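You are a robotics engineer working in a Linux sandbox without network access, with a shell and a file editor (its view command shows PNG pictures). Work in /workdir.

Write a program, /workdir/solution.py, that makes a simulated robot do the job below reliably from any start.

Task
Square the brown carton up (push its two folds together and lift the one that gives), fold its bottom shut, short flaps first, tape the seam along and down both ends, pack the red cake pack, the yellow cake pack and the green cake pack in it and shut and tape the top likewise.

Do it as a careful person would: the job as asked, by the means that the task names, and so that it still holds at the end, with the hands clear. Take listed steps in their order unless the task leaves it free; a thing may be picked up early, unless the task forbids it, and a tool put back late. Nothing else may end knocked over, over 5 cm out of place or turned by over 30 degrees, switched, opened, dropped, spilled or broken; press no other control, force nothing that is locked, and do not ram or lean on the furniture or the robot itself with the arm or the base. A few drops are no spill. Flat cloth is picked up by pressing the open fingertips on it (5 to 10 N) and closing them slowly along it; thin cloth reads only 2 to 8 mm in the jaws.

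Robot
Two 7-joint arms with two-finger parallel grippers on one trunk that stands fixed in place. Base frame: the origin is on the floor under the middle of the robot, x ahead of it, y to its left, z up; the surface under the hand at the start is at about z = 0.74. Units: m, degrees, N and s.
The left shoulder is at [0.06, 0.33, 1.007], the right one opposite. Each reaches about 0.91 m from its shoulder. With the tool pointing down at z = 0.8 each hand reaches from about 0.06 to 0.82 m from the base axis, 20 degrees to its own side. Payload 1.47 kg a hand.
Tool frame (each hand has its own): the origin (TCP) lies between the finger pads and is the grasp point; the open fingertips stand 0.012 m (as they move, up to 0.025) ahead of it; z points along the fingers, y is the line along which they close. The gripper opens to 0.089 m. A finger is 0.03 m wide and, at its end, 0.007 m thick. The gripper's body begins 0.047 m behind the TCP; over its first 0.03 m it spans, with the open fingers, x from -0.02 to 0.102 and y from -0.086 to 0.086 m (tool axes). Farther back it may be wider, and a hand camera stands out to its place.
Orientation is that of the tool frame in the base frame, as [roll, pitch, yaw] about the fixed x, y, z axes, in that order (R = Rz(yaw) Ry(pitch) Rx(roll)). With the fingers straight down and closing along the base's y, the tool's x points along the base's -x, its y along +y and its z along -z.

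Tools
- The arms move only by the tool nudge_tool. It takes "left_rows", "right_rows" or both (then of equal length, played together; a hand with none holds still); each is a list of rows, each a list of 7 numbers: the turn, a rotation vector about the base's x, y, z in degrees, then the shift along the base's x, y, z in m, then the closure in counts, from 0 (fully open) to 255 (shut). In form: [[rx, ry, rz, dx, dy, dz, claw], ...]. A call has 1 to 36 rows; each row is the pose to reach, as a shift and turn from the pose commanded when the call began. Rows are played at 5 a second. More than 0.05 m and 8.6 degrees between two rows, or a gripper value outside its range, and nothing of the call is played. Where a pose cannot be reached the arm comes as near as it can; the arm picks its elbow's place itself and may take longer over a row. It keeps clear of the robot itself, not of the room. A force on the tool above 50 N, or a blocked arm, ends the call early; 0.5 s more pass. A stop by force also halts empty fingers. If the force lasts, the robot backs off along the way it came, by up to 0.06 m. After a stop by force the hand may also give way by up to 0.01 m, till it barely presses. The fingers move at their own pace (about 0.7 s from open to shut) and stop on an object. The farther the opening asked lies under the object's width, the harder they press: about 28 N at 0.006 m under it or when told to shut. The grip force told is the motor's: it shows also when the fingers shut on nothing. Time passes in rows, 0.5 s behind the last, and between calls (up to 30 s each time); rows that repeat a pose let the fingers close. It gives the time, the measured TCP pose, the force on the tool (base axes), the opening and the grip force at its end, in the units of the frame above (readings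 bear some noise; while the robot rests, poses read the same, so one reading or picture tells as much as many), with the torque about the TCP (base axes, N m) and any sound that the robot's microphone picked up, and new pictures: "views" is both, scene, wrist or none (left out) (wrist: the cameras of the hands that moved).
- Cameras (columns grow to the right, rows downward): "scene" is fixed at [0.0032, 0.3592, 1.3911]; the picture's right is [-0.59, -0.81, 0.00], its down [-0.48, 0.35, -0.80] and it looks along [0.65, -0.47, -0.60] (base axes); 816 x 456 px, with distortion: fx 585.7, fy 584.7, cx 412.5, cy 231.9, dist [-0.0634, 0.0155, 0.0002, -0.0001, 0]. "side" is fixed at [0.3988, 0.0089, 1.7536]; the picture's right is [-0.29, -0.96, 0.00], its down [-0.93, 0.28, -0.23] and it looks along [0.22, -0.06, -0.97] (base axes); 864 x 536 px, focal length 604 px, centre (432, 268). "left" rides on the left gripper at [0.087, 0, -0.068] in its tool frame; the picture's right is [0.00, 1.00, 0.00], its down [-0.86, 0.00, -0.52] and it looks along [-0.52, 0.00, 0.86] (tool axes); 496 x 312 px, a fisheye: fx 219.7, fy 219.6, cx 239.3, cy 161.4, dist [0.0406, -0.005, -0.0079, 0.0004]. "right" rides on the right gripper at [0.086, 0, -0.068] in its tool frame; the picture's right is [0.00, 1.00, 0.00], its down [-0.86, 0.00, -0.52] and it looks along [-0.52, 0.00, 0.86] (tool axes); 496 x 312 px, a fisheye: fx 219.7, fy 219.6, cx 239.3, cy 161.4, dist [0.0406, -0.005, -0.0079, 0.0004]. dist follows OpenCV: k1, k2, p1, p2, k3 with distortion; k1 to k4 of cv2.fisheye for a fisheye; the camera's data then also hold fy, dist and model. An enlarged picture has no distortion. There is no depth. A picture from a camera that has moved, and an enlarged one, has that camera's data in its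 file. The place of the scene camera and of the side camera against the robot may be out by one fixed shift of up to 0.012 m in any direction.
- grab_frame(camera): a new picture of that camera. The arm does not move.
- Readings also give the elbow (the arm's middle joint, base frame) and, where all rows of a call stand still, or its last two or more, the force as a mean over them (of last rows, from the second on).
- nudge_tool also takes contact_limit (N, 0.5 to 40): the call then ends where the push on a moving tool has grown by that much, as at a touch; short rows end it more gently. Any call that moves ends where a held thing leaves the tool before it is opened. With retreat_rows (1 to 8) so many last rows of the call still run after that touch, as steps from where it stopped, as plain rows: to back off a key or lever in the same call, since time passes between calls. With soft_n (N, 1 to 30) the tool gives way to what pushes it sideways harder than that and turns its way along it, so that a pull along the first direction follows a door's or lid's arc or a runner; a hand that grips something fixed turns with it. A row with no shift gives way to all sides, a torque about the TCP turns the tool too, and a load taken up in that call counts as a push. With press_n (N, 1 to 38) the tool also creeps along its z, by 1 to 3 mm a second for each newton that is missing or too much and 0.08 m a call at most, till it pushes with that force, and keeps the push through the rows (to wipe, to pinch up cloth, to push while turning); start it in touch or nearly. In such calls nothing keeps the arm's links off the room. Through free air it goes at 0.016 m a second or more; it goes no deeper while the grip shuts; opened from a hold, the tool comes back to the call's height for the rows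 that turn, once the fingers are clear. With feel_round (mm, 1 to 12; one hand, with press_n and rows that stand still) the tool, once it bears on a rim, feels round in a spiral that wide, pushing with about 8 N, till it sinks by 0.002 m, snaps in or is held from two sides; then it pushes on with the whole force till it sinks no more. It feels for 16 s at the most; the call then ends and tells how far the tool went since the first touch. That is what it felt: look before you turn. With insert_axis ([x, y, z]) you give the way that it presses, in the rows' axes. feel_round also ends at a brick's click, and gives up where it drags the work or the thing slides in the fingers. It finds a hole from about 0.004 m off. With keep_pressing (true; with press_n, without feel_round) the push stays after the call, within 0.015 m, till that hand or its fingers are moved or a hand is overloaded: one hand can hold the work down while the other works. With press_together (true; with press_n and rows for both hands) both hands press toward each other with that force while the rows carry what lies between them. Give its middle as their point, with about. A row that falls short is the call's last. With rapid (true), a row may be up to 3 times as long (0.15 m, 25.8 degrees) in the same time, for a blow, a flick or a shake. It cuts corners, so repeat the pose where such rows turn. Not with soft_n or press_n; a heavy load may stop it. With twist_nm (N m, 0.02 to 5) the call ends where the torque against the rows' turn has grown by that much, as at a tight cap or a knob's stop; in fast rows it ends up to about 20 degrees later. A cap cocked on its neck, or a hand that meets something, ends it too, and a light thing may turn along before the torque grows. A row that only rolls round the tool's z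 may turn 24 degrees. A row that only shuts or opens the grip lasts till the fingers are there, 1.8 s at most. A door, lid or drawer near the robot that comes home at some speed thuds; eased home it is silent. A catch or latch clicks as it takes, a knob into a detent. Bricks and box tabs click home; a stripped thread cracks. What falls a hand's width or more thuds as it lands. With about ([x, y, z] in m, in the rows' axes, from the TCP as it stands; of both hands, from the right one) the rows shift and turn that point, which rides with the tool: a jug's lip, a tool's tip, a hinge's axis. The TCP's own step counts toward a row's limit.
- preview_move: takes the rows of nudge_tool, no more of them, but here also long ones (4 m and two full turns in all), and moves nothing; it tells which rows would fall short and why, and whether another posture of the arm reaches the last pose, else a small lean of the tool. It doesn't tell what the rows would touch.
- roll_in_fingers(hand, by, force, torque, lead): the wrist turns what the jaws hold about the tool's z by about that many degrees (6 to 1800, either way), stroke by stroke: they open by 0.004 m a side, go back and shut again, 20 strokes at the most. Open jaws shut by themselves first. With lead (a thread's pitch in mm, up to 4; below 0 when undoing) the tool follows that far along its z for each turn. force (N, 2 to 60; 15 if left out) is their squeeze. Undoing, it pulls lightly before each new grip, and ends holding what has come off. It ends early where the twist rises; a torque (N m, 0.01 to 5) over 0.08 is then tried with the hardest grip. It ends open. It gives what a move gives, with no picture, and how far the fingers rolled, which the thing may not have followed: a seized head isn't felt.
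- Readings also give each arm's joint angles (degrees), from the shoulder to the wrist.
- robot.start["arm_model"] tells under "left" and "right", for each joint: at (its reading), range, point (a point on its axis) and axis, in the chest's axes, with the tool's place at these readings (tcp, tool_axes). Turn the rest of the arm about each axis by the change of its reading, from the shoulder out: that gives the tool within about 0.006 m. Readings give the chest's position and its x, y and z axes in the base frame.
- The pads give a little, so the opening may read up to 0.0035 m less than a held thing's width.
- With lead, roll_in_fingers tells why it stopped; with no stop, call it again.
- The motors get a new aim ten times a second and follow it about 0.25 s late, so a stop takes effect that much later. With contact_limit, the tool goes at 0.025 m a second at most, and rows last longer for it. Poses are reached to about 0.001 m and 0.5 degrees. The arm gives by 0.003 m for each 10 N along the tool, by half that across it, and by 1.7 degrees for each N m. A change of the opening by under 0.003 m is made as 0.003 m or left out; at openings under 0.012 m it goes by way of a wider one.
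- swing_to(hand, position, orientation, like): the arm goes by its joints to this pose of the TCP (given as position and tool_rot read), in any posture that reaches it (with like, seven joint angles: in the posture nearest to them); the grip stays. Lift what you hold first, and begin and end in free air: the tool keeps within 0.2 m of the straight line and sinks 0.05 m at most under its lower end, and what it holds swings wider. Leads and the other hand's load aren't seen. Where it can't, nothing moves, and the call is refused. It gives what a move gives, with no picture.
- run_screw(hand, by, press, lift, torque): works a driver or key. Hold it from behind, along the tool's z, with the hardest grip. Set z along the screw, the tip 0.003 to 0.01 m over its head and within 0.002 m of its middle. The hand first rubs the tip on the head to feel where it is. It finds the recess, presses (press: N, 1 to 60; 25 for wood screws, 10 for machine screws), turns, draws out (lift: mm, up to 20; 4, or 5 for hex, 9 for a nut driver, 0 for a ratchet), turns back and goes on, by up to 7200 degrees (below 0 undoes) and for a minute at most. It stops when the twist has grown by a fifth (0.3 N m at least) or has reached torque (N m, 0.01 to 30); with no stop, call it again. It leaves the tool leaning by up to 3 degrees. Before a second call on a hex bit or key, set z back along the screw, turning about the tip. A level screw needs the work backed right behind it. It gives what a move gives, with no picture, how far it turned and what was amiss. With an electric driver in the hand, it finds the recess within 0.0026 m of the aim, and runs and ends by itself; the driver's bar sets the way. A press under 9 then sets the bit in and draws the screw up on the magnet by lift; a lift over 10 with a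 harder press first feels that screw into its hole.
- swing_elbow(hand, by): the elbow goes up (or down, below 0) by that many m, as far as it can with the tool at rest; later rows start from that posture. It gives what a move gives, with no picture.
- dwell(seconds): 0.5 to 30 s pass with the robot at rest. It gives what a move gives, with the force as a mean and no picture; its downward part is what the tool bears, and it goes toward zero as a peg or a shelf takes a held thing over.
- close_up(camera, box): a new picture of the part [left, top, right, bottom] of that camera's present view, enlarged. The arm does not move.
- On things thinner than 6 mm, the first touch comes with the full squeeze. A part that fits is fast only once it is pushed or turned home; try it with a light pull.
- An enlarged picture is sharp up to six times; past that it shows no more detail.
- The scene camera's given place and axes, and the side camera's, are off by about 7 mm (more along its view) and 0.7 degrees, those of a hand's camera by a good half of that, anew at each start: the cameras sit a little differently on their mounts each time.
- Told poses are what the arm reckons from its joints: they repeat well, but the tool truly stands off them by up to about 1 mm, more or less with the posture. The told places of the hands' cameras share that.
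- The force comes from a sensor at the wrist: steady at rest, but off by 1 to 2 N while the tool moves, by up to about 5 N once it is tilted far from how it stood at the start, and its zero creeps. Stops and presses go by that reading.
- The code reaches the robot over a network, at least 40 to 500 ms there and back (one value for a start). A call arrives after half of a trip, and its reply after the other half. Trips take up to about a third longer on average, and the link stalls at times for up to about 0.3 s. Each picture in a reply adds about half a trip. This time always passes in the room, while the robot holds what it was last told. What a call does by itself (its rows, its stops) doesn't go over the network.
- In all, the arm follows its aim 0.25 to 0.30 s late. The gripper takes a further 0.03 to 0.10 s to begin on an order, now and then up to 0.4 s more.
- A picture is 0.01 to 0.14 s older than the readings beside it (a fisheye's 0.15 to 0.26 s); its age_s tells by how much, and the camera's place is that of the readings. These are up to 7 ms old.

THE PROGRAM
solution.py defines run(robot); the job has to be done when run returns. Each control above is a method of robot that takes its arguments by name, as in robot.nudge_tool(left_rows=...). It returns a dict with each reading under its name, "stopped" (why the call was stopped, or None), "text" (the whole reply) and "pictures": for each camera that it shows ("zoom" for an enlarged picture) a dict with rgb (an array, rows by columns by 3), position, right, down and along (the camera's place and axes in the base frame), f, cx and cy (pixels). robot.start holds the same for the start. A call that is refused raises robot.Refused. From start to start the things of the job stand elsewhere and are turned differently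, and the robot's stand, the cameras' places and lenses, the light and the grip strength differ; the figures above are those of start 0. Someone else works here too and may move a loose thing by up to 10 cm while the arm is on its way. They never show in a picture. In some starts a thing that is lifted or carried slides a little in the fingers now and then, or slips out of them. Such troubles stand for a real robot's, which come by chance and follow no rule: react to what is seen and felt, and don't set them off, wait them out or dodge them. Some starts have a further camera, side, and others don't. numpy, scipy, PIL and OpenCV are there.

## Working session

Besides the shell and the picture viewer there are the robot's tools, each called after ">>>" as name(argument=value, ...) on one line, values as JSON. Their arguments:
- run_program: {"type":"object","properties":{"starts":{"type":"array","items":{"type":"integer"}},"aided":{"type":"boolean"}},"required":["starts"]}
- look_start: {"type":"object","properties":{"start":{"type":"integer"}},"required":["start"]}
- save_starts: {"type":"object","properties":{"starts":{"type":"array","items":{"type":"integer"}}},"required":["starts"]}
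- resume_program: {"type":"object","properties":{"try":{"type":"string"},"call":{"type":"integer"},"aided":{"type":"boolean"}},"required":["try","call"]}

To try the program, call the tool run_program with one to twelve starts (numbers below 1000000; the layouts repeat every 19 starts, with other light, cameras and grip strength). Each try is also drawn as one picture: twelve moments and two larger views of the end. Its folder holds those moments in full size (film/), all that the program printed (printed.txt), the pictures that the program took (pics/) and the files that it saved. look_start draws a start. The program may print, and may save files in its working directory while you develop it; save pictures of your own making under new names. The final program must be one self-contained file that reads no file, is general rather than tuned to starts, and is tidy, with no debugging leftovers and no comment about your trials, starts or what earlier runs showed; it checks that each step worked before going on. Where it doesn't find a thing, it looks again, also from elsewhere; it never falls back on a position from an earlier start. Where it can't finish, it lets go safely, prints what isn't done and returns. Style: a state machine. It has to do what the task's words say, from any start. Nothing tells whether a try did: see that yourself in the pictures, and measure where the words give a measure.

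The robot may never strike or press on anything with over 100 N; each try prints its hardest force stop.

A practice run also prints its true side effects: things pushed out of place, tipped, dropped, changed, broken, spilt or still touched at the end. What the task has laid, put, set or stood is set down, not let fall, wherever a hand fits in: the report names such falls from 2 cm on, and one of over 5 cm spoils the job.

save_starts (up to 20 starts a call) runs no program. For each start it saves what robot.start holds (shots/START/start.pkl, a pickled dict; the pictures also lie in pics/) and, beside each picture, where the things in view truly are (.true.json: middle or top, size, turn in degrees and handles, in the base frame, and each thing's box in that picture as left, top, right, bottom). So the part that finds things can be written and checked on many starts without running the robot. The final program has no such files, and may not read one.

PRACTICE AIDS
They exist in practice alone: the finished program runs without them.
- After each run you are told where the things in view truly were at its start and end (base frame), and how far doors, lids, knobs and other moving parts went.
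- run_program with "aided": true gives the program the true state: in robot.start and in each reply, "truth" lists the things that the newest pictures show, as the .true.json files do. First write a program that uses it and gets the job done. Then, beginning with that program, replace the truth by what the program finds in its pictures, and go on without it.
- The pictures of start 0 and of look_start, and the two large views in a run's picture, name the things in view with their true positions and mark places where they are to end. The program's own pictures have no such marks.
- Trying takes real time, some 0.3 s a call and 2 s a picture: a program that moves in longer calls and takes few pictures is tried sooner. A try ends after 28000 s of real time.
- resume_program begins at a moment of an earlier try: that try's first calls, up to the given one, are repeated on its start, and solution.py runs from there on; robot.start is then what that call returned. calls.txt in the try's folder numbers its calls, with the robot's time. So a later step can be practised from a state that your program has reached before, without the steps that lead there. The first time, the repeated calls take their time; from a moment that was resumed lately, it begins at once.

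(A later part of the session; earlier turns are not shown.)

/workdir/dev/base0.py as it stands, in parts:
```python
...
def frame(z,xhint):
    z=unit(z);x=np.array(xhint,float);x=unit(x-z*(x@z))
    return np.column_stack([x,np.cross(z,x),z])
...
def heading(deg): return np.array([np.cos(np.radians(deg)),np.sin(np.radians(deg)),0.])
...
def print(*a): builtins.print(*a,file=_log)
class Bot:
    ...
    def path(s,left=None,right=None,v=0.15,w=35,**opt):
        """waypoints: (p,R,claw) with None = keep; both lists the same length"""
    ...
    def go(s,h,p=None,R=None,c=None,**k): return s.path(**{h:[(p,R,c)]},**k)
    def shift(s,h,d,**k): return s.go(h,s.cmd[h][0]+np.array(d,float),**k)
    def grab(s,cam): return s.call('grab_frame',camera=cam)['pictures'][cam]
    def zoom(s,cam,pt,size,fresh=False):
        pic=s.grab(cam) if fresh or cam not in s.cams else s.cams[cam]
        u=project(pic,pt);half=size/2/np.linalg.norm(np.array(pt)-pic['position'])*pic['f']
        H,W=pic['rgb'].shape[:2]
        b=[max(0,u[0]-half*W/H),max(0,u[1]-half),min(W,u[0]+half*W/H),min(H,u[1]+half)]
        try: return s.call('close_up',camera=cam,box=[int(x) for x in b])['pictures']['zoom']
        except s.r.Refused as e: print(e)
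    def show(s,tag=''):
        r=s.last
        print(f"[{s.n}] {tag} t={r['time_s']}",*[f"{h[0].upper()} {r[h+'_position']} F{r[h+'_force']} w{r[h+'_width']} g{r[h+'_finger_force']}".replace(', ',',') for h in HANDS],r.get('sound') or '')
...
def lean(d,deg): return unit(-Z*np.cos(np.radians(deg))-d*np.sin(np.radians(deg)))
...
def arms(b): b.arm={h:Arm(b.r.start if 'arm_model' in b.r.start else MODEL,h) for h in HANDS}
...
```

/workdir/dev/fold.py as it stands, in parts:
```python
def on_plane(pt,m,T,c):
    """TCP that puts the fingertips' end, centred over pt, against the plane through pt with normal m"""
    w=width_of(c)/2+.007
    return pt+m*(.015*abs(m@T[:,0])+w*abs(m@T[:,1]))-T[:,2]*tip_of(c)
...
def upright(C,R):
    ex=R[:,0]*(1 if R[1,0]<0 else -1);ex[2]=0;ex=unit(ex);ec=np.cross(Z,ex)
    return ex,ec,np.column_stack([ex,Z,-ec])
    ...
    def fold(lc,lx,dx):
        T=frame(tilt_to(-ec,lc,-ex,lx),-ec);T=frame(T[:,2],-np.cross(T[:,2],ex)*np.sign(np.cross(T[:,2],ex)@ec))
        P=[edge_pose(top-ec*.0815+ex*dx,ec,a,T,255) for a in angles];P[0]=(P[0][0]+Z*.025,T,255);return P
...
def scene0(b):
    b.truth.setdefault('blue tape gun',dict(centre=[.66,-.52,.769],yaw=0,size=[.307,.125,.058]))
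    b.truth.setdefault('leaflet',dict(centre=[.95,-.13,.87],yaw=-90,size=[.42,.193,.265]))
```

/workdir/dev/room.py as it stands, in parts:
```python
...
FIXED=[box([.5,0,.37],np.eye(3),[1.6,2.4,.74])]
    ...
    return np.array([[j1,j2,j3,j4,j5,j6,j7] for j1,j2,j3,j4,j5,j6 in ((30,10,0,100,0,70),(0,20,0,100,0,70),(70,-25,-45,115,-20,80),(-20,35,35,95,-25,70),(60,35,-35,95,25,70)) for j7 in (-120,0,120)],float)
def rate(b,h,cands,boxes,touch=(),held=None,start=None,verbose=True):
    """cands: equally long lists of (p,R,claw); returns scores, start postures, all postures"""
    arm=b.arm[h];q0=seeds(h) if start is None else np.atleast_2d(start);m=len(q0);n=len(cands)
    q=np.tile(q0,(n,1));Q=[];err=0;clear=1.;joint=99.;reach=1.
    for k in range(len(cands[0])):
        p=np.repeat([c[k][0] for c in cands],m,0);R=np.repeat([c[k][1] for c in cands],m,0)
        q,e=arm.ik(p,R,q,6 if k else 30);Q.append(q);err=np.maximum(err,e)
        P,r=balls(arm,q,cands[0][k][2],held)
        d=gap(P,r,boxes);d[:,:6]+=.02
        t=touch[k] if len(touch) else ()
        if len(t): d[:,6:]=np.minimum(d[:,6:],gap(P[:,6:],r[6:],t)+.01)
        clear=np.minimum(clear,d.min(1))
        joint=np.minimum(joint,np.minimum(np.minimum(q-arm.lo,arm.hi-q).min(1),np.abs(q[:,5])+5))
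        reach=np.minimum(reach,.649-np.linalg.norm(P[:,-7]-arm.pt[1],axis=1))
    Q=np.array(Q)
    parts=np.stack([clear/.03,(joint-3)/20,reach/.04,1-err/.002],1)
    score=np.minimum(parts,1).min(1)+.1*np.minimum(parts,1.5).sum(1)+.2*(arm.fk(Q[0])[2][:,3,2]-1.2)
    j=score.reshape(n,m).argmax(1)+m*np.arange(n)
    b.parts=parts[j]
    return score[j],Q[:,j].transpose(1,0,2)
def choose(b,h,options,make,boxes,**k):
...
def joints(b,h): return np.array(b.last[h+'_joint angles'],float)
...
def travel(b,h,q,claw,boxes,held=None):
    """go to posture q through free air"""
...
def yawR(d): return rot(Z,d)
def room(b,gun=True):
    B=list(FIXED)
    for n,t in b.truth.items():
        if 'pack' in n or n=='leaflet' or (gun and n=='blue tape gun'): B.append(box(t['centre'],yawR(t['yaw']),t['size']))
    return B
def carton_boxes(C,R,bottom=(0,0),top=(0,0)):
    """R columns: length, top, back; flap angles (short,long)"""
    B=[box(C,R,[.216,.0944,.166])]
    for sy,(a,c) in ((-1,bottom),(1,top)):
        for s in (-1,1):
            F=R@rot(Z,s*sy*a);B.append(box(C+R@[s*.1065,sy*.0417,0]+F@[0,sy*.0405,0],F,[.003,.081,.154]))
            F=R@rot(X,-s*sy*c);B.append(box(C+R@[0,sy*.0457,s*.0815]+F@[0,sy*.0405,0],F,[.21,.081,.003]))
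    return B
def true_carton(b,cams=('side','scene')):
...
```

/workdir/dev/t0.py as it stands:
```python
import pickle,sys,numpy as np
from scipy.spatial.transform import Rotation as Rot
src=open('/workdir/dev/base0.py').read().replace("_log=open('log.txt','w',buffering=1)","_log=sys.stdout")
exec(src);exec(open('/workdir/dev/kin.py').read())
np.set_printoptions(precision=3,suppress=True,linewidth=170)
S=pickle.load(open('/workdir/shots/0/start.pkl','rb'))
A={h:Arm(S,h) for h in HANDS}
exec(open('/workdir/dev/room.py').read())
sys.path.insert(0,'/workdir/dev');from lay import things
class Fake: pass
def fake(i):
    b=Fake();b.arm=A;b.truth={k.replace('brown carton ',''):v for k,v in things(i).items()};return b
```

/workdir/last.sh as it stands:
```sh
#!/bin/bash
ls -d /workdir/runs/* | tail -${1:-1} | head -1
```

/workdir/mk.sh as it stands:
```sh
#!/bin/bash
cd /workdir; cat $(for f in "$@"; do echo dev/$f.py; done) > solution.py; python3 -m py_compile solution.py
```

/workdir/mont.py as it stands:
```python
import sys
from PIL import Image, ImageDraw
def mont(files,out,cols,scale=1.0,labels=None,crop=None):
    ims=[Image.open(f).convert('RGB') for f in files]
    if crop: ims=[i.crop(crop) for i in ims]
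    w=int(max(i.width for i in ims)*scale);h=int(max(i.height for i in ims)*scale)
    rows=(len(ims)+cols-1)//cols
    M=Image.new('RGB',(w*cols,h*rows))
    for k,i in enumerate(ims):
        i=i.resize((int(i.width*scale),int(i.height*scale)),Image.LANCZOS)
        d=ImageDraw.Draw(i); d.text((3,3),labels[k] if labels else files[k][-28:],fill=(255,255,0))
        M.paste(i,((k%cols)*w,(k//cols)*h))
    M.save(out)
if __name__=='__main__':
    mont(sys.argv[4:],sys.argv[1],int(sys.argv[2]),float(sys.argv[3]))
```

>>> resume_program(try="023_start0", call=93, aided=true)

```text
start 0: the program ran to its end; ended at 262 s after 41 calls; force stops 0; side effects: none; picture: runs/024_start0/film.png
truly, at the start (base frame, m): brown carton middle [0.583, -0.168, 0.742], turned -117.0 degrees; red cake pack middle [0.583, 0.136, 0.759], turned -107.0 degrees; brown carton inside top [0.547, -0.15, 0.823], turned -117.0 degrees; yellow cake pack middle [0.624, 0.28, 0.759], turned -2.0 degrees; green cake pack middle [0.728, 0.133, 0.759], turned 178.0 degrees; brown carton back bottom flap middle [0.433, -0.271, 0.751], turned to 0.0 degrees (shut 90.0, open 0.0); brown carton right bottom flap middle [0.425, -0.295, 0.745], turned to -0.0 degrees (shut 90.0, open 0.0); brown carton front bottom flap middle [0.506, -0.128, 0.742], turned to 0.0 degrees (shut 90.0, open 0.0); brown carton back wall middle [0.51, -0.31, 0.751], turned to 178.0 degrees (shut 90.0, open 0.0); brown carton left bottom flap middle [0.521, -0.108, 0.748], turned to 0.0 degrees (shut 90.0, open 0.0); brown carton left wall middle [0.594, -0.145, 0.748], turned to 2.0 degrees (shut 90.0, open 0.0); brown carton back top flap middle [0.587, -0.349, 0.751], turned to 0.0 degrees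 (shut 90.0, open 0.0); brown carton front top flap middle [0.66, -0.207, 0.742], turned to 0.0 degrees (shut 90.0, open 0.0); brown carton left top flap middle [0.668, -0.183, 0.748], turned to 0.0 degrees (shut 90.0, open 0.0)
truly, at the end (base frame, m): brown carton middle [0.422, -0.159, 0.866], turned -84.0 degrees; red cake pack middle [0.583, 0.136, 0.759], turned -107.0 degrees; brown carton inside top [0.503, -0.15, 0.906], turned -84.0 degrees; yellow cake pack middle [0.624, 0.28, 0.759], turned -2.0 degrees; green cake pack middle [0.728, 0.133, 0.759], turned 178.0 degrees; brown carton right bottom flap middle [0.511, -0.215, 0.91], turned to 87.3 degrees (shut 90.0, open 0.0); brown carton back bottom flap middle [0.553, -0.144, 0.938], turned to 50.8 degrees (shut 90.0, open 0.0); brown carton front bottom flap middle [0.454, -0.155, 0.937], turned to 51.9 degrees (shut 90.0, open 0.0); brown carton right wall middle [0.515, -0.256, 0.866], turned to 90.0 degrees (shut 90.0, open 0.0); brown carton left bottom flap middle [0.496, -0.084, 0.91], turned to 87.2 degrees (shut 90.0, open 0.0); brown carton left wall middle [0.492, -0.043, 0.866], turned to 90.0 degrees (shut 90.0, open 0.0); brown carton back wall middle [0.585, -0.14, 0.866], turned to 90.0 degrees (shut 90.0, open 0.0); brown carton right top flap middle [0.515, -0.256, 0.784], turned to 0.0 degrees (shut 90.0, open 0.0); brown carton left top flap middle [0.492, -0.043, 0.784], turned to -0.0 degrees (shut 90.0, open 0.0); brown carton front top flap middle [0.422, -0.159, 0.78], turned to 0.2 degrees (shut 90.0, open 0.0); brown carton back top flap middle [0.584, -0.141, 0.78], turned to 1.0 degrees (shut 90.0, open 0.0)
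truly, parts that move: brown carton back bottom flap turns from 90 (shut) to 0 (open) degrees: 0 at the start, -1.2 to 87.2 on the way, 50.8 at the end; brown carton right bottom flap turns from 90 (shut) to 0 (open) degrees: -0 at the start, -0 to 120.3 on the way, 87.3 at the end; brown carton front bottom flap turns from 90 (shut) to 0 (open) degrees: 0 at the start, 0 to 90 on the way, 51.9 at the end; brown carton back wall turns from 90 (shut) to 0 (open) degrees: 178 at the start, 87.7 to 178 on the way, 90 at the end; brown carton left bottom flap turns from 90 (shut) to 0 (open) degrees: 0 at the start, 0 to 115.1 on the way, 87.2 at the end; brown carton left wall turns from 90 (shut) to 0 (open) degrees: 2 at the start, 2 to 92.3 on the way, 90 at the end; brown carton back top flap turns from 90 (shut) to 0 (open) degrees: 0 at the start, -1.3 to 1.5 on the way, 1 at the end; brown carton front top flap turns from 90 (shut) to 0 (open) degrees: 0 at the start, -0.4 to 2.5 on the way, 0.2 at the end
```

```bash
cd /workdir; cat $(./last.sh)/log.txt | cut -c1-300
```

```text
    true C [ 0.519  -0.146   0.8663] yaw -74.7 top [-0. -0. -1.] tilt 0.0 th 89.4 ftf=0.8 lbf=60.3 rbf=63.2
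  choose right (0, 0, 1, 0.045) score 1.22 clear/joint/reach/err [0.73 3.03 2.9  0.99] [22. 12. -0. 93.  0. 75.  6.] [ 22.  16.  -0. 106.   0.  59.   6.]
    tight (np.float64(0.022), 'pose', 2, 'ball', 15, 'touch', 5)
  choose left (40, 20, -0.06) score 1.56 clear/joint/reach/err [1.45 1.76 5.33 1.  ] [ 45.  -1.  15. 119. -49.  45. -79.] [ 42.  10.  10. 120. -63.  33. -69.]
  travel tight right -0.001
[9] hold t=216.8 L [0.408,-0.1071,1.0317] F[0.8,-0.3,0.3] w0.0 g22.4 R [0.5632,-0.1341,0.9178] F[0.6,0.2,3.6] w0.0893 g1.2 
    true C [ 0.519  -0.146   0.8663] yaw -74.7 top [-0.  0. -1.] tilt 0.0 th 89.4 ftf=0.9 lbf=93.8 rbf=94.0
[12] edge t=218.5 L [0.4076,-0.1082,1.0101] F[-0.2,-0.2,4.0] w0.0 g22.5 R [0.5627,-0.1338,0.9178] F[0.5,0.4,3.4] w0.0893 g0.6 
    true C [ 0.5189 -0.146   0.8663] yaw -74.7 top [-0.  0. -1.] tilt 0.0 th 89.4 fbf=1.6 ftf=1.0 lbf=93.8 rbf=94.1
[14] 20 t=220.2 L [0.4313,-0.1017,1.0062] F[-2.8,-0.2,6.1] w0.0 g22.4 R [0.563,-0.1339,0.918] F[1.3,0.4,3.4] w0.0893 g0.9 
    true C [ 0.5209 -0.1455  0.8663] yaw -74.9 top [-0.  0. -1.] tilt 0.1 th 89.4 btf=1.5 fbf=17.9 lbf=93.8 rbf=94.1
[16] 40 t=221.8 L [0.455,-0.0954,0.994] F[-1.4,-0.8,4.3] w0.0 g22.8 R [0.5629,-0.134,0.9178] F[0.9,0.2,3.3] w0.0893 g0.7 
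    true C [ 0.5209 -0.1455  0.8662] yaw -74.8 top [-0.  0. -1.] tilt 0.0 th 89.4 btf=1.5 fbf=37.7 lbf=94.0 rbf=94.2
[18] 60 t=223.2 L [0.4602,-0.0947,0.9723] F[-0.3,-1.1,6.7] w0.0 g23.0 R [0.5627,-0.1341,0.9177] F[0.7,0.3,3.3] w0.0893 g0.5 
    true C [ 0.5208 -0.1455  0.8663] yaw -74.9 top [ 0.  0. -1.] tilt 0.0 th 89.4 btf=1.4 fbf=52.8 lbf=94.1 rbf=94.3
[20] 80 t=224.4 L [0.4655,-0.093,0.9567] F[1.1,-0.6,6.4] w0.0 g22.9 R [0.5623,-0.1341,0.9176] F[-0.4,-0.2,3.7] w0.0893 g0.9 
    true C [ 0.5202 -0.1459  0.8663] yaw -74.7 top [-0. -0. -1.] tilt 0.0 th 89.4 btf=1.1 fbf=72.3 lbf=94.2 rbf=94.4
[22] pin t=225.8 L [0.4683,-0.0924,0.941] F[1.1,-1.2,4.9] w0.0 g22.6 R [0.5622,-0.1341,0.9175] F[-0.5,-0.3,3.6] w0.0893 g0.2 
    true C [ 0.5201 -0.146   0.8663] yaw -74.7 top [ 0. -0. -1.] tilt 0.0 th 89.4 btf=1.1 fbf=89.6 lbf=94.3 rbf=94.5
[24] out t=227.5 L [0.4682,-0.0924,0.941] F[1.1,-1.3,4.2] w0.0 g22.6 R [0.5619,-0.1344,1.0237] F[-0.4,0.1,-0.3] w0.0888 g0.2 
    true C [ 0.52   -0.1459  0.8662] yaw -74.7 top [ 0. -0. -1.] tilt 0.1 th 89.4 btf=1.0 fbf=89.6 lbf=89.7 rbf=89.7
  choose right (5, 0, 0, 0.05) score 1.52 clear/joint/reach/err [1.6  3.31 1.14 1.  ] [13. 33.  5. 66. -3. 86.  2.] [ 11.  13.   5. 104.  -1.  68.   2.]
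  travel tight right -0.004
[29] 15 t=233.1 L [0.4662,-0.0935,0.9414] F[-1.8,-1.0,4.8] w0.0 g22.9 R [0.6126,-0.1726,1.0017] F[1.9,-0.3,-0.8] w0.0101 g0.1 
    true C [ 0.5112 -0.1478  0.8673] yaw -79.9 top [ 0.   -0.01 -1.  ] tilt 0.5 th 92.3 bbf=5.4 btf=0.9 fbf=90.0 lbf=89.7 rbf=89.7
[31] 45 t=234.7 L [0.4661,-0.093,0.941] F[-1.7,-0.7,4.6] w0.0 g22.6 R [0.5803,-0.1804,0.994] F[3.9,0.9,4.9] w0.0101 g0.1 
    true C [ 0.5002 -0.1501  0.8662] yaw -84.4 top [ 0. -0. -1.] tilt 0.1 th 92.3 bbf=23.2 btf=-1.3 fbf=90.0 ftf=2.5 lbf=89.7 rbf=89.7
[33] 75 t=236.3 L [0.4672,-0.0926,0.9407] F[0.4,-1.8,3.8] w0.0 g23.0 R [0.5557,-0.1856,0.961] F[1.0,2.4,4.9] w0.0103 g0.8 
    true C [ 0.5015 -0.15    0.8662] yaw -84.4 top [ 0. -0. -1.] tilt 0.1 th 92.3 bbf=64.6 fbf=90.0 ftf=1.6 lbf=89.7 rbf=89.7
[35] shut t=238.0 L [0.4688,-0.0917,0.941] F[2.2,-1.4,3.6] w0.0 g22.9 R [0.5531,-0.1861,0.9415] F[-3.0,1.3,10.1] w0.0101 g0.6 
    true C [ 0.5037 -0.1498  0.8662] yaw -84.4 top [-0.  0. -1.] tilt 0.0 th 92.2 bbf=86.1 btf=1.1 fbf=90.0 lbf=89.7 rbf=89.7
[38]  t=258.9 L [0.4687,-0.0915,0.9409] F[1.7,-1.1,3.6] w0.0 g22.6 R [0.5531,-0.1862,0.941] F[-2.3,1.4,8.8] w0.0101 g0.8 
    true C [ 0.5034 -0.1496  0.8663] yaw -83.7 top [ 0. -0. -1.] tilt 0.0 th 90.0 bbf=50.8 btf=1.0 fbf=51.9 lbf=87.2 rbf=87.3
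```

```bash
cd /workdir
cat > dev/gun.py <<'E'
ROLLER=np.array([.140,-.049,0]);HANDLE_V=-.0175
def grip_of(tau,cam):
    """tool pose in the gun's frame"""
    t=np.radians(tau);T=frame([np.sin(t),0,-np.cos(t)],cam*np.array([np.cos(t),0,np.sin(t)]))
    return np.array([-.047-.015*np.cos(t)-.024*max(0,np.sin(t)),HANDLE_V,.001]),T
GUN=[(.033,.01,0,.056),(.14,-.049,.013,.016),(.14,-.049,-.013,.016),(.105,-.03,0,.028)]+[(u,HANDLE_V,0,.018) for u in (-.14,-.11)]
def gun_balls(g,T): B=np.array(GUN);return np.column_stack([(B[:,:3]-g)@T,B[:,3]])
def gun_at(roller,d,phi):
    t=np.radians(phi);u=-d*np.cos(t)-Z*np.sin(t);v=-d*np.sin(t)+Z*np.cos(t);G=np.column_stack([u,v,np.cross(u,v)])
    return roller-G@ROLLER,G
def hand_at(top,d,s,z,phi,grip,c=255):
    o,G=gun_at(top+d*s+Z*z,d,phi);return o+G@grip[0],G@grip[1],c
WAY=[(-.15,-.045,95),(-.12,-.045,95),(-.12,0,90),(-.108,.012,85),(-.03,.012,70),(.05,.012,45),(.108,.012,35),(.12,0,35),(.12,-.06,35),(.125,-.06,60),(.16,-.04,60)]
E
python3 - <<'E'
exec(open('/workdir/dev/t0.py').read());exec(open('/workdir/dev/fold.py').read());exec(open('/workdir/dev/gun.py').read())
b=fake(0)
hs=list(range(-180,180,15))
def seeds(h):
    return np.array([[j1,j2,j3,j4,j5,j6,j7] for j1,j2,j3,j4,j5,j6 in ((30,10,0,100,0,70),(-20,10,0,120,80,80),(-10,10,0,120,-80,80),(-50,45,60,110,30,70)) for j7 in (-120,0,120)],float)
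print('heading  ',' '.join('%4d'%h for h in hs))
for tau in (-15,0,20,40,60):
  for cam in (1,-1):
    g=grip_of(tau,cam);S=[]
    for cx,cy,tz in ((.45,-.15,.9135),(.58,-.15,.9135),(.45,-.15,.834),(.58,-.15,.834)):
        c=[[hand_at(np.array([cx,cy,tz]),heading(h),*w,g) for w in WAY] for h in hs]
        s,Q=rate(b,'right',c,FIXED);S.append(b.parts.min(1))
    print('%3d %2d   '%(tau,cam),' '.join('%4.1f'%x if x>0 else '   .' for x in np.min(S,0)),flush=True)
E
```

```text
heading   -180 -165 -150 -135 -120 -105  -90  -75  -60  -45  -30  -15    0   15   30   45   60   75   90  105  120  135  150  165Traceback (most recent call last):
  File "<stdin>", line 13, in <module>
TypeError: print() got an unexpected keyword argument 'flush'
```

```bash
cd /workdir; cat > dev/t1.py <<'E'
exec(open('/workdir/dev/t0.py').read());exec(open('/workdir/dev/fold.py').read());exec(open('/workdir/dev/gun.py').read())
b=fake(0)
hs=list(range(-180,180,15))
def seeds(h):
    return np.array([[j1,j2,j3,j4,j5,j6,j7] for j1,j2,j3,j4,j5,j6 in ((30,10,0,100,0,70),(-20,10,0,120,80,80),(-10,10,0,120,-80,80),(-50,45,60,110,30,70)) for j7 in (-120,0,120)],float)
print('heading  ',' '.join('%4d'%h for h in hs))
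for tau in (-15,0,20,40,60):
  for cam in (1,-1):
    g=grip_of(tau,cam);S=[]
    for cx,cy,tz in ((.45,-.15,.9135),(.58,-.15,.9135),(.45,-.15,.834),(.58,-.15,.834)):
        c=[[hand_at(np.array([cx,cy,tz]),heading(h),*w,g) for w in WAY] for h in hs]
        s,Q=rate(b,'right',c,FIXED);S.append(b.parts.min(1))
    print('%3d %2d   '%(tau,cam),' '.join('%4.1f'%x if x>0 else '   .' for x in np.min(S,0)))
E
python3 dev/t1.py
```

```text
heading   -180 -165 -150 -135 -120 -105  -90  -75  -60  -45  -30  -15    0   15   30   45   60   75   90  105  120  135  150  165
-15  1     0.1    .    .    .    .    .    .    .    .    .    .    .    .    .    .  0.0    .    .    .    .    .    .    .    .
-15 -1       .    .    .    .    .    .    .    .    .    .    .    .    .    .    .  0.0    .    .    .    .    .    .    .    .
  0  1       .    .    .    .    .    .    .    .    .    .    .    .    .    .    .    .    .  0.0    .    .  0.0    .    .    .
  0 -1       .    .    .    .    .    .    .    .    .    .    .    .    .    .    .    .    .  0.1    .    .    .    .    .    .
 20  1       .    .    .    .    .    .    .    .    .    .    .    .    .    .    .    .    .  0.1  0.0  0.0  0.3  0.1    .    .
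 20 -1       .    .    .    .    .    .    .    .    .    .    .    .    .    .    .    .    .  0.0  0.0  0.6  0.5  0.2    .    .
 40  1       .    .    .    .    .    .    .    .    .    .    .    .    .    .    .    .    .    .  0.4    .  0.1  0.3  0.4    .
 40 -1       .    .    .    .    .    .    .    .    .    .    .    .    .    .    .    .    .    .  0.7  0.8  0.8  0.3  0.4    .
 60  1       .    .    .    .    .    .    .    .    .    .    .    .    .    .    .    .    .    .    .    .    .  0.0  0.3    .
 60 -1       .    .    .    .    .    .    .    .    .    .    .    .    .    .    .    .    .    .    .  1.0  1.0  1.0  0.4    .
```

```bash
cd /workdir; cat >> dev/gun.py <<'E'
def true_gun(b,cams=('right',)):
    for c in cams:
        b.grab(c)
        if 'blue tape gun' in b.fresh: t=b.truth['blue tape gun'];print('    gun',{k:v for k,v in t.items() if k not in('box','name')});return t
    print('    gun unseen')
def pick_gun(b,grip,B):
    travel(b,'right',choose(b,'right',[(0,)],lambda _:[(np.array([.56,-.52,.95]),frame(-Z,-Y),0)],B)[1][0],0,B)
    t=true_gun(b,('right','side','scene'));o=np.array(t['centre']);G=yawR(t['yaw'])
    p,T=o+G@grip[0],G@grip[1]
    P,Q,_=choose(b,'right',[(0,)],lambda _:[(p+Z*z,T,60) for z in (.1,.05,0)],FIXED)
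    travel(b,'right',Q[0],60,B);b.path(right=P[1:],v=.08);b.show('at gun')
    b.go('right',c=255);b.go('right',c=255);b.show('shut');true_gun(b)
    b.shift('right',Z*.02,v=.04);b.show('lift');b.shift('right',Z*.2,v=.1);b.show('up');print(b.last['right_torque']);true_gun(b)
    return o,G
def hold_seam(b,top,d,s,B,extra=()):
    def mk(l,cam):
        T=frame(lean(d,l),cam*d)
        return [(on_plane(top+d*s+Z*z,Z,T,95),T,95) for z in (.085,.04,-.008)]
    P,Q,_=choose(b,'left',[(l,c) for l in (15,25,35) for c in (-1,1)],mk,B+list(extra))
    return P,Q
E
cat > dev/e16.py <<'E'
def run(robot):
    b=Bot(robot);arms(b);scene0(b);b.claw={'left':255,'right':225}
    C,R=true_carton(b);ex,ec,U=upright(C,R);top=C+Z*.0472;d=-ex
    K=carton_boxes(C,U,(0,0),(90,50));grip=grip_of(25,-1);held=gun_balls(*grip)
    pick_gun(b,grip,room(b)+K)
    B=room(b,False)
    P,Q,_=choose(b,'right',[(0,)],lambda _:[hand_at(top,d,*w,grip) for w in [(-.17,.05,95)]+WAY],B)
    travel(b,'right',Q[0],255,B+K,held);b.joints();true_gun(b);b.show();print(b.last['right_torque'])
    L,QL=hold_seam(b,top,d,.065,B)
    travel(b,'left',QL[0],95,B+K);b.path(left=L[1:],v=.06);b.show('held');true_carton(b)
    b.path(right=[hand_at(top,d,-.15,-.045,95,grip),hand_at(top,d,-.135,-.045,95,grip)],v=.08);b.show();true_gun(b);b.joints()
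    b.zoom('right',top-d*.12-Z*.03,.2);b.zoom('side',top-d*.12,.3,True);b.zoom('scene',top-d*.1,.35,True)
E
./mk.sh base0 kin room fold gun e16; tail -1 runs/024_start0/calls.txt
```

```text
134 262.4 s grab_frame
```

>>> resume_program(try="024_start0", call=134, aided=true)

```text
start 0: the program ran to its end; ended at 296 s after 29 calls; force stops 0; side effects: order back bottom is still touched; order front bottom is still touched; order gun is still touched; picture: runs/025_start0/film.png
truly, at the start (base frame, m): brown carton middle [0.583, -0.168, 0.742], turned -117.0 degrees; red cake pack middle [0.583, 0.136, 0.759], turned -107.0 degrees; brown carton inside top [0.547, -0.15, 0.823], turned -117.0 degrees; yellow cake pack middle [0.624, 0.28, 0.759], turned -2.0 degrees; green cake pack middle [0.728, 0.133, 0.759], turned 178.0 degrees; brown carton back bottom flap middle [0.433, -0.271, 0.751], turned to 0.0 degrees (shut 90.0, open 0.0); brown carton right bottom flap middle [0.425, -0.295, 0.745], turned to -0.0 degrees (shut 90.0, open 0.0); brown carton front bottom flap middle [0.506, -0.128, 0.742], turned to 0.0 degrees (shut 90.0, open 0.0); brown carton back wall middle [0.51, -0.31, 0.751], turned to 178.0 degrees (shut 90.0, open 0.0); brown carton left bottom flap middle [0.521, -0.108, 0.748], turned to 0.0 degrees (shut 90.0, open 0.0); brown carton left wall middle [0.594, -0.145, 0.748], turned to 2.0 degrees (shut 90.0, open 0.0); brown carton back top flap middle [0.587, -0.349, 0.751], turned to 0.0 degrees (shut 90.0, open 0.0); brown carton front top flap middle [0.66, -0.207, 0.742], turned to 0.0 degrees (shut 90.0, open 0.0); brown carton left top flap middle [0.668, -0.183, 0.748], turned to 0.0 degrees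 (shut 90.0, open 0.0)
truly, at the end (base frame, m): brown carton middle [0.423, -0.159, 0.866], turned -84.0 degrees; red cake pack middle [0.583, 0.136, 0.759], turned -107.0 degrees; brown carton inside top [0.504, -0.15, 0.906], turned -84.0 degrees; yellow cake pack middle [0.624, 0.28, 0.759], turned -2.0 degrees; green cake pack middle [0.728, 0.133, 0.759], turned 178.0 degrees; brown carton left bottom flap middle [0.497, -0.084, 0.908], turned to 89.7 degrees (shut 90.0, open 0.0); brown carton left wall middle [0.493, -0.043, 0.866], turned to 90.0 degrees (shut 90.0, open 0.0); brown carton back bottom flap middle [0.545, -0.145, 0.912], turned to 90.0 degrees (shut 90.0, open 0.0); brown carton front bottom flap middle [0.464, -0.154, 0.912], turned to 90.0 degrees (shut 90.0, open 0.0); blue tape gun middle [0.536, -0.342, 1.002], turned 30.0 degrees; brown carton back wall middle [0.586, -0.14, 0.866], turned to 90.0 degrees (shut 90.0, open 0.0); brown carton right bottom flap middle [0.512, -0.215, 0.908], turned to 89.7 degrees (shut 90.0, open 0.0); brown carton left top flap middle [0.493, -0.043, 0.784], turned to -0.0 degrees (shut 90.0, open 0.0); brown carton back top flap middle [0.584, -0.14, 0.78], turned to 1.9 degrees (shut 90.0, open 0.0); brown carton front top flap middle [0.423, -0.159, 0.78], turned to -0.4 degrees (shut 90.0, open 0.0); brown carton right wall middle [0.516, -0.256, 0.866], turned to 90.0 degrees (shut 90.0, open 0.0)
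truly, parts that move: brown carton back bottom flap turns from 90 (shut) to 0 (open) degrees: 0 at the start, -1.2 to 90 on the way, 90 at the end; brown carton right bottom flap turns from 90 (shut) to 0 (open) degrees: -0 at the start, -0 to 94.5 on the way, 89.7 at the end; brown carton front bottom flap turns from 90 (shut) to 0 (open) degrees: 0 at the start, 0 to 90 on the way, 90 at the end; brown carton back wall turns from 90 (shut) to 0 (open) degrees: 178 at the start, 87.7 to 178 on the way, 90 at the end; brown carton left bottom flap turns from 90 (shut) to 0 (open) degrees: 0 at the start, 0 to 94.3 on the way, 89.7 at the end; brown carton left wall turns from 90 (shut) to 0 (open) degrees: 2 at the start, 2 to 92.3 on the way, 90 at the end; brown carton back top flap turns from 90 (shut) to 0 (open) degrees: 0 at the start, -1.3 to 1.9 on the way, 1.9 at the end; brown carton front top flap turns from 90 (shut) to 0 (open) degrees: 0 at the start, -0.4 to 2.5 on the way, -0.4 at the end
```

```bash
cd /workdir; cat $(./last.sh)/log.txt | cut -c1-400; ls $(./last.sh)/pics | grep zoom.png; tail -1 $(./last.sh)/calls.txt
```

```text
    true C [ 0.5034 -0.1496  0.8663] yaw -83.7 top [ 0. -0. -1.] tilt 0.0 th 90.0 bbf=50.8 btf=1.0 fbf=51.9 lbf=87.2 rbf=87.3
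  choose right (0,) score 1.57 clear/joint/reach/err [5.33 3.27 3.82 1.  ] [-17.  13.  -4. 103.   1.  63.  68.] [-17.  13.  -4. 103.   1.  63.  68.]
    gun {'centre': [0.686, -0.49, 0.769], 'size': [0.307, 0.125, 0.058], 'yaw': 0.0, 'tilt': 0, 'foot_top_z': [0.74, 0.798], 'handles': [[0.592, -0.507, 0.769]]}
  choose right (0,) score 1.47 clear/joint/reach/err [0.99 1.28 5.03 0.98] [ 27.  25. -48. 119.  55.  30. 120.] [ 16.  36. -34. 116.  75.  24. 103.]
[8] at gun t=272.2 L [0.3644,-0.0155,1.0625] F[0.8,-0.4,-0.3] w0.0 g22.7 R [0.6148,-0.5069,0.7691] F[-1.0,0.5,0.3] w0.0679 g0.1 
[10] shut t=274.5 L [0.3644,-0.0156,1.0624] F[0.8,-0.6,-0.1] w0.0 g22.5 R [0.615,-0.5074,0.77] F[-1.3,1.0,0.6] w0.0221 g27.7 
    gun {'centre': [0.686, -0.489, 0.769], 'size': [0.307, 0.125, 0.058], 'yaw': 0.0, 'tilt': 0, 'foot_top_z': [0.74, 0.798], 'handles': [[0.592, -0.506, 0.769]]}
[12] lift t=275.9 L [0.3645,-0.0156,1.0624] F[0.7,-0.3,0.0] w0.0 g23.0 R [0.6151,-0.5072,0.7894] F[-0.7,0.2,-3.3] w0.0221 g28.0 
[13] up t=278.6 L [0.3645,-0.0156,1.0624] F[0.8,-0.1,-0.3] w0.0 g22.8 R [0.615,-0.5067,0.9895] F[-0.9,0.6,-3.9] w0.0221 g27.8 
[-0.14, 0.31, -0.03]
    gun {'centre': [0.688, -0.489, 0.977], 'size': [0.307, 0.125, 0.058], 'yaw': 0.0, 'tilt': 12, 'foot_top_z': [0.917, 1.038], 'handles': [[0.596, -0.506, 0.997]]}
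  choose right (0,) score 1.5 clear/joint/reach/err [7.5  1.34 3.7  0.98] [ 63. -72. -52. 141. -85.  40.  46.] [ 88.   7. -26. 114. -78.  60.  80.]
  posture off right [ 15.3 -38.6 -17.4 148.5  20.8   4.8 -27.7] [ 63. -72. -52. 141. -85.  40.  46.]
    q [45.1, -23.1, 13.4, 136.2, -39.5, 44.2, -88.1] [15.3, -38.6, -17.4, 148.5, 20.8, 4.8, -27.7]
    gun {'centre': [0.539, -0.376, 1.096], 'size': [0.307, 0.125, 0.058], 'yaw': 31.0, 'tilt': 102, 'foot_top_z': [0.934, 1.257], 'handles': [[0.52, -0.37, 1.188]]}
[17]  t=284.7 L [0.3644,-0.0156,1.0624] F[0.8,-0.3,-0.6] w0.0 g22.7 R [0.5265,-0.3679,1.1705] F[-0.7,0.2,-2.9] w0.0221 g27.8 
[0.04, 0.21, -0.03]
  choose left (35, -1) score 1.57 clear/joint/reach/err [6.29 1.79 4.41 1.  ] [ 29.   6.   7. 110.  36.  45. -69.] [ 29.  13.   9. 116.  44.  34. -80.]
[20] held t=291.5 L [0.4964,-0.0727,0.9387] F[-0.8,1.3,10.2] w0.0571 g3.9 R [0.5263,-0.3681,1.1703] F[-0.8,0.5,-3.3] w0.0221 g27.4 
    true C [ 0.5045 -0.1494  0.8662] yaw -83.6 top [-0.  0. -1.] tilt 0.1 th 90.0 bbf=90.0 btf=1.9 fbf=90.0 lbf=89.7 rbf=89.7
[23]  t=294.9 L [0.4963,-0.0723,0.9392] F[-0.3,0.6,9.5] w0.0545 g1.6 R [0.5231,-0.3339,1.0766] F[-0.9,0.4,-3.4] w0.0221 g28.1 
    gun {'centre': [0.536, -0.342, 1.002], 'size': [0.307, 0.125, 0.058], 'yaw': 30.0, 'tilt': 102, 'foot_top_z': [0.841, 1.163], 'handles': [[0.516, -0.336, 1.095]]}
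    q [31.3, 12.2, 6.1, 115.9, 44.8, 34.5, -80.4] [31.4, -34.0, -26.5, 160.5, 22.9, -16.5, -29.4]
191_zoom.png
193_zoom.png
195_zoom.png
163 295.8 s close_up
```

```bash
cd /workdir; d=$(./last.sh); ls $d/pics | grep png | tail -18 | tr '\n' ' '; python3 mont.py v/a.png 3 0.75 $d/pics/19{1,3,5}_zoom.png $(ls $d/pics/*_right.png | tail -4 | head -3)
```

```text
165_scene.png 166_side.png 167_scene.png 170_right.png 176_right.png 180_right.png 183_right.png 187_side.png 188_scene.png 190_right.png 191_zoom.png 192_side.png 193_zoom.png 194_scene.png 195_zoom.png 
```

View /workdir/v/a.png

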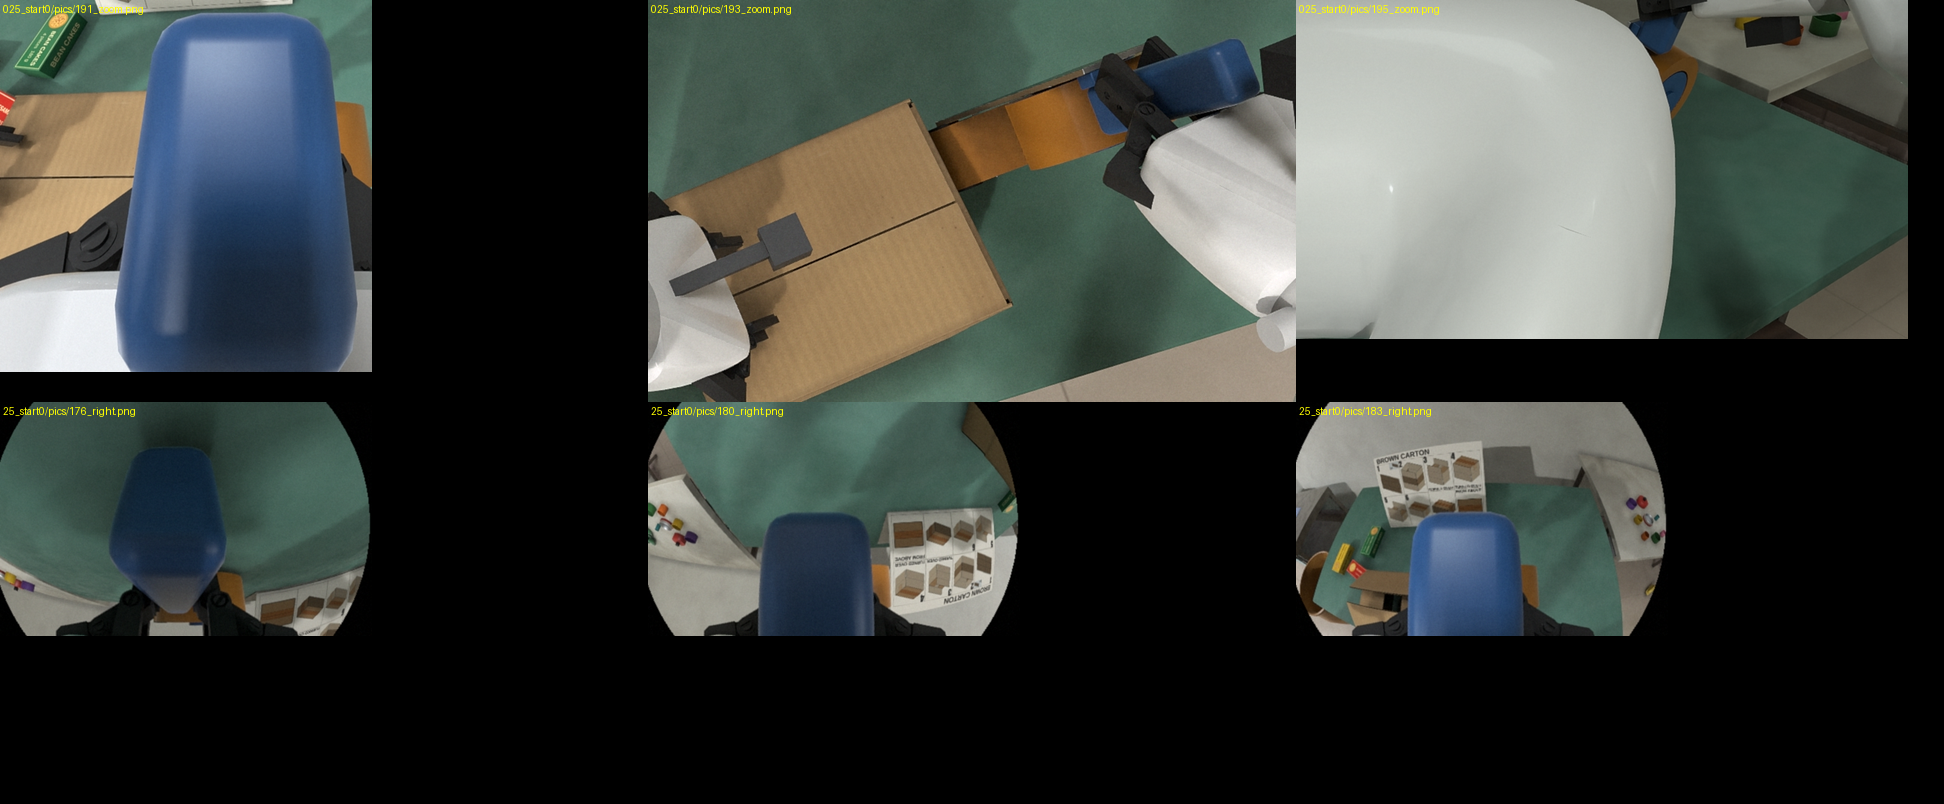

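```bash
cd /workdir
python3 - <<'E'
s=open('/workdir/dev/room.py').read()
i=s.index("def seeds(h):");j=s.index("def rate(")
s=s[:i]+'''def seeds(h):
    return np.array([[j1,j2,j3,j4,j5,j6,j7] for j1,j2,j3,j4,j5,j6 in ((30,10,0,100,0,70),(70,-25,-45,115,-20,80),(-20,35,35,95,-25,70),(60,35,-35,95,25,70),(0,10,0,120,80,70),(60,0,0,130,-80,70),(20,-10,40,130,-90,70)) for j7 in (-125,0,125)],float)
'''+s[j:]
s=s.replace("reach=np.minimum(reach,.649-np.linalg.norm(P[:,-7]-arm.pt[1],axis=1))","reach=np.minimum(reach,np.minimum(.649-np.linalg.norm(P[:,-7]-arm.pt[1],axis=1),np.minimum(P[:,-3,0]+.04,P[:,-3,2]-1.04)))")
open('/workdir/dev/room.py','w').write(s)
E
cat > dev/t1.py <<'E'
exec(open('/workdir/dev/t0.py').read());exec(open('/workdir/dev/fold.py').read());exec(open('/workdir/dev/gun.py').read())
b=fake(0)
hs=list(range(60,211,10))
print('heading         ',' '.join('%5d'%h for h in hs))
for tau,cam in ((48,1),(37,-1)):
    g=grip_of(tau,cam)
    for cx,cy,tz in ((.45,-.15,.9135),(.52,-.15,.9135),(.58,-.15,.9135),(.45,-.15,.834),(.58,-.15,.834),(.52,-.25,.9135)):
        c=[[hand_at(np.array([cx,cy,tz]),heading(h),*w,g) for w in WAY] for h in hs]
        s,Q=rate(b,'right',c,FIXED)
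        print(tau,cam,cx,cy,'%.2f'%tz,' '.join('%4.1f%s'%(max(-.9,x.min()),'cjre'[x.argmin()]) for x in b.parts))
        if cx==.52 and cy==-.15:
            for k in (3,7,10): print('      ',hs[k],Q[k,0].round(0),Q[k,6].round(0),Q[k,8].round(0))
E
python3 dev/t1.py
```

```text
heading             60    70    80    90   100   110   120   130   140   150   160   170   180   190   200   210
48 1 0.45 -0.15 0.91 -0.9e -0.9e -0.9e  0.8r  1.0e  0.8j  0.1j -0.9r -0.9r -0.9r -0.9r -0.9e -0.9e -0.9e -0.9r -0.9e
48 1 0.52 -0.15 0.91 -0.9e -0.9e -0.9e  0.6r  1.0e  0.6j  0.0r -0.9r -0.9r -0.9r -0.9r -0.9e -0.9e -0.9e -0.9e -0.9e
       90 [  73.  -69.  -54.  139.  -75.   62. -132.] [  88.   51.  -48.   58.  -29.   88. -149.] [  88.   56.  -46.   61.  -28.   84. -143.]
       130 [   3.   35.  -30.   62. -122.  -74.  -69.] [ -41.  -61.   80.  100. -170.  -46.   -8.] [ -41.  -68.   86.  104. -166.  -42.   -2.]
       160 [  4.  28. -11.  72.  48.  78.  97.] [ 27. -82.  49. 173.  38.  22. 126.] [ 29. -83.  74. 178.  65.  19. 125.]
48 1 0.58 -0.15 0.91 -0.9e -0.9e -0.9e  0.0r  1.0e  0.4j  0.4j -0.9r -0.9r -0.9r -0.9r -0.9e -0.9e -0.9e -0.9e -0.9e
48 1 0.45 -0.15 0.83 -0.9e -0.9e -0.4r -0.2r  0.4r  0.8j  0.1j -0.9r -0.9r -0.9r -0.9r -0.9e -0.9e -0.9e -0.9r -0.9r
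48 1 0.58 -0.15 0.83 -0.9e -0.9e -0.9e  0.3r  1.0e  0.4j  0.1r -0.9r -0.9r  0.3j -0.6r -0.9r -0.9e -0.9e -0.9e -0.9e
48 1 0.52 -0.25 0.91 -0.9e -0.9e  0.2r  0.8r  0.6j  0.3r -0.9r -0.9r -0.9r -0.9r -0.9e -0.9e -0.9e -0.9e -0.9e -0.9e
37 -1 0.45 -0.15 0.91 -0.9e -0.9e -0.6r -0.6r  0.0r  0.9r  1.0e  1.0e  0.8j  0.4j -0.9r -0.9e -0.9e -0.9e -0.9r -0.9r
37 -1 0.52 -0.15 0.91 -0.9e -0.9e  0.1r  0.5r  1.0e  1.0e  1.0e  1.0e  1.0e  0.5r -0.9r -0.9e -0.9e -0.9e -0.9e -0.9e
       90 [ 62. -65. -55. 147. -85.  44.  55.] [ 84.  36. -29.  77. -54.  80.  46.] [ 84.  42. -28.  79. -53.  77.  52.]
       130 [ 96. -69. -77. 116. -54.  40.  -8.] [ 74. -18.   0. 139. -84.  59.  55.] [ 74.  -9.   2. 141. -89.  60.  67.]
       160 [126. -76. -78.  81. -40.  64. -41.] [ 66. -72. -14. 175. -84.  26.  17.] [  53.  -63.   -2.  178. -109.   14.   51.]
37 -1 0.58 -0.15 0.91 -0.9e -0.9e -0.9e  1.0e  1.0e  1.0e  1.0e  1.0e  0.9j  0.2j -0.1r -0.9r -0.9e -0.9e -0.9e -0.9e
37 -1 0.45 -0.15 0.83 -0.9e -0.9r -0.9r -0.9r -0.4r  0.5r  0.9r  1.0e  0.6j -0.1r -0.2r -0.9e -0.9e -0.9e -0.9r -0.9r
37 -1 0.58 -0.15 0.83 -0.9e -0.9e -0.7r  1.0j  0.5j  0.5j  0.5j  1.0j  0.9j  0.7j  0.0j  0.0j -0.9e -0.9e -0.9e -0.9e
37 -1 0.52 -0.25 0.91 -0.9e -0.5r -0.6r -0.2r  0.6r  1.0e  1.0e  0.5r -0.4r -0.9e -0.9e -0.9e -0.9e -0.9e -0.9e -0.9e
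```

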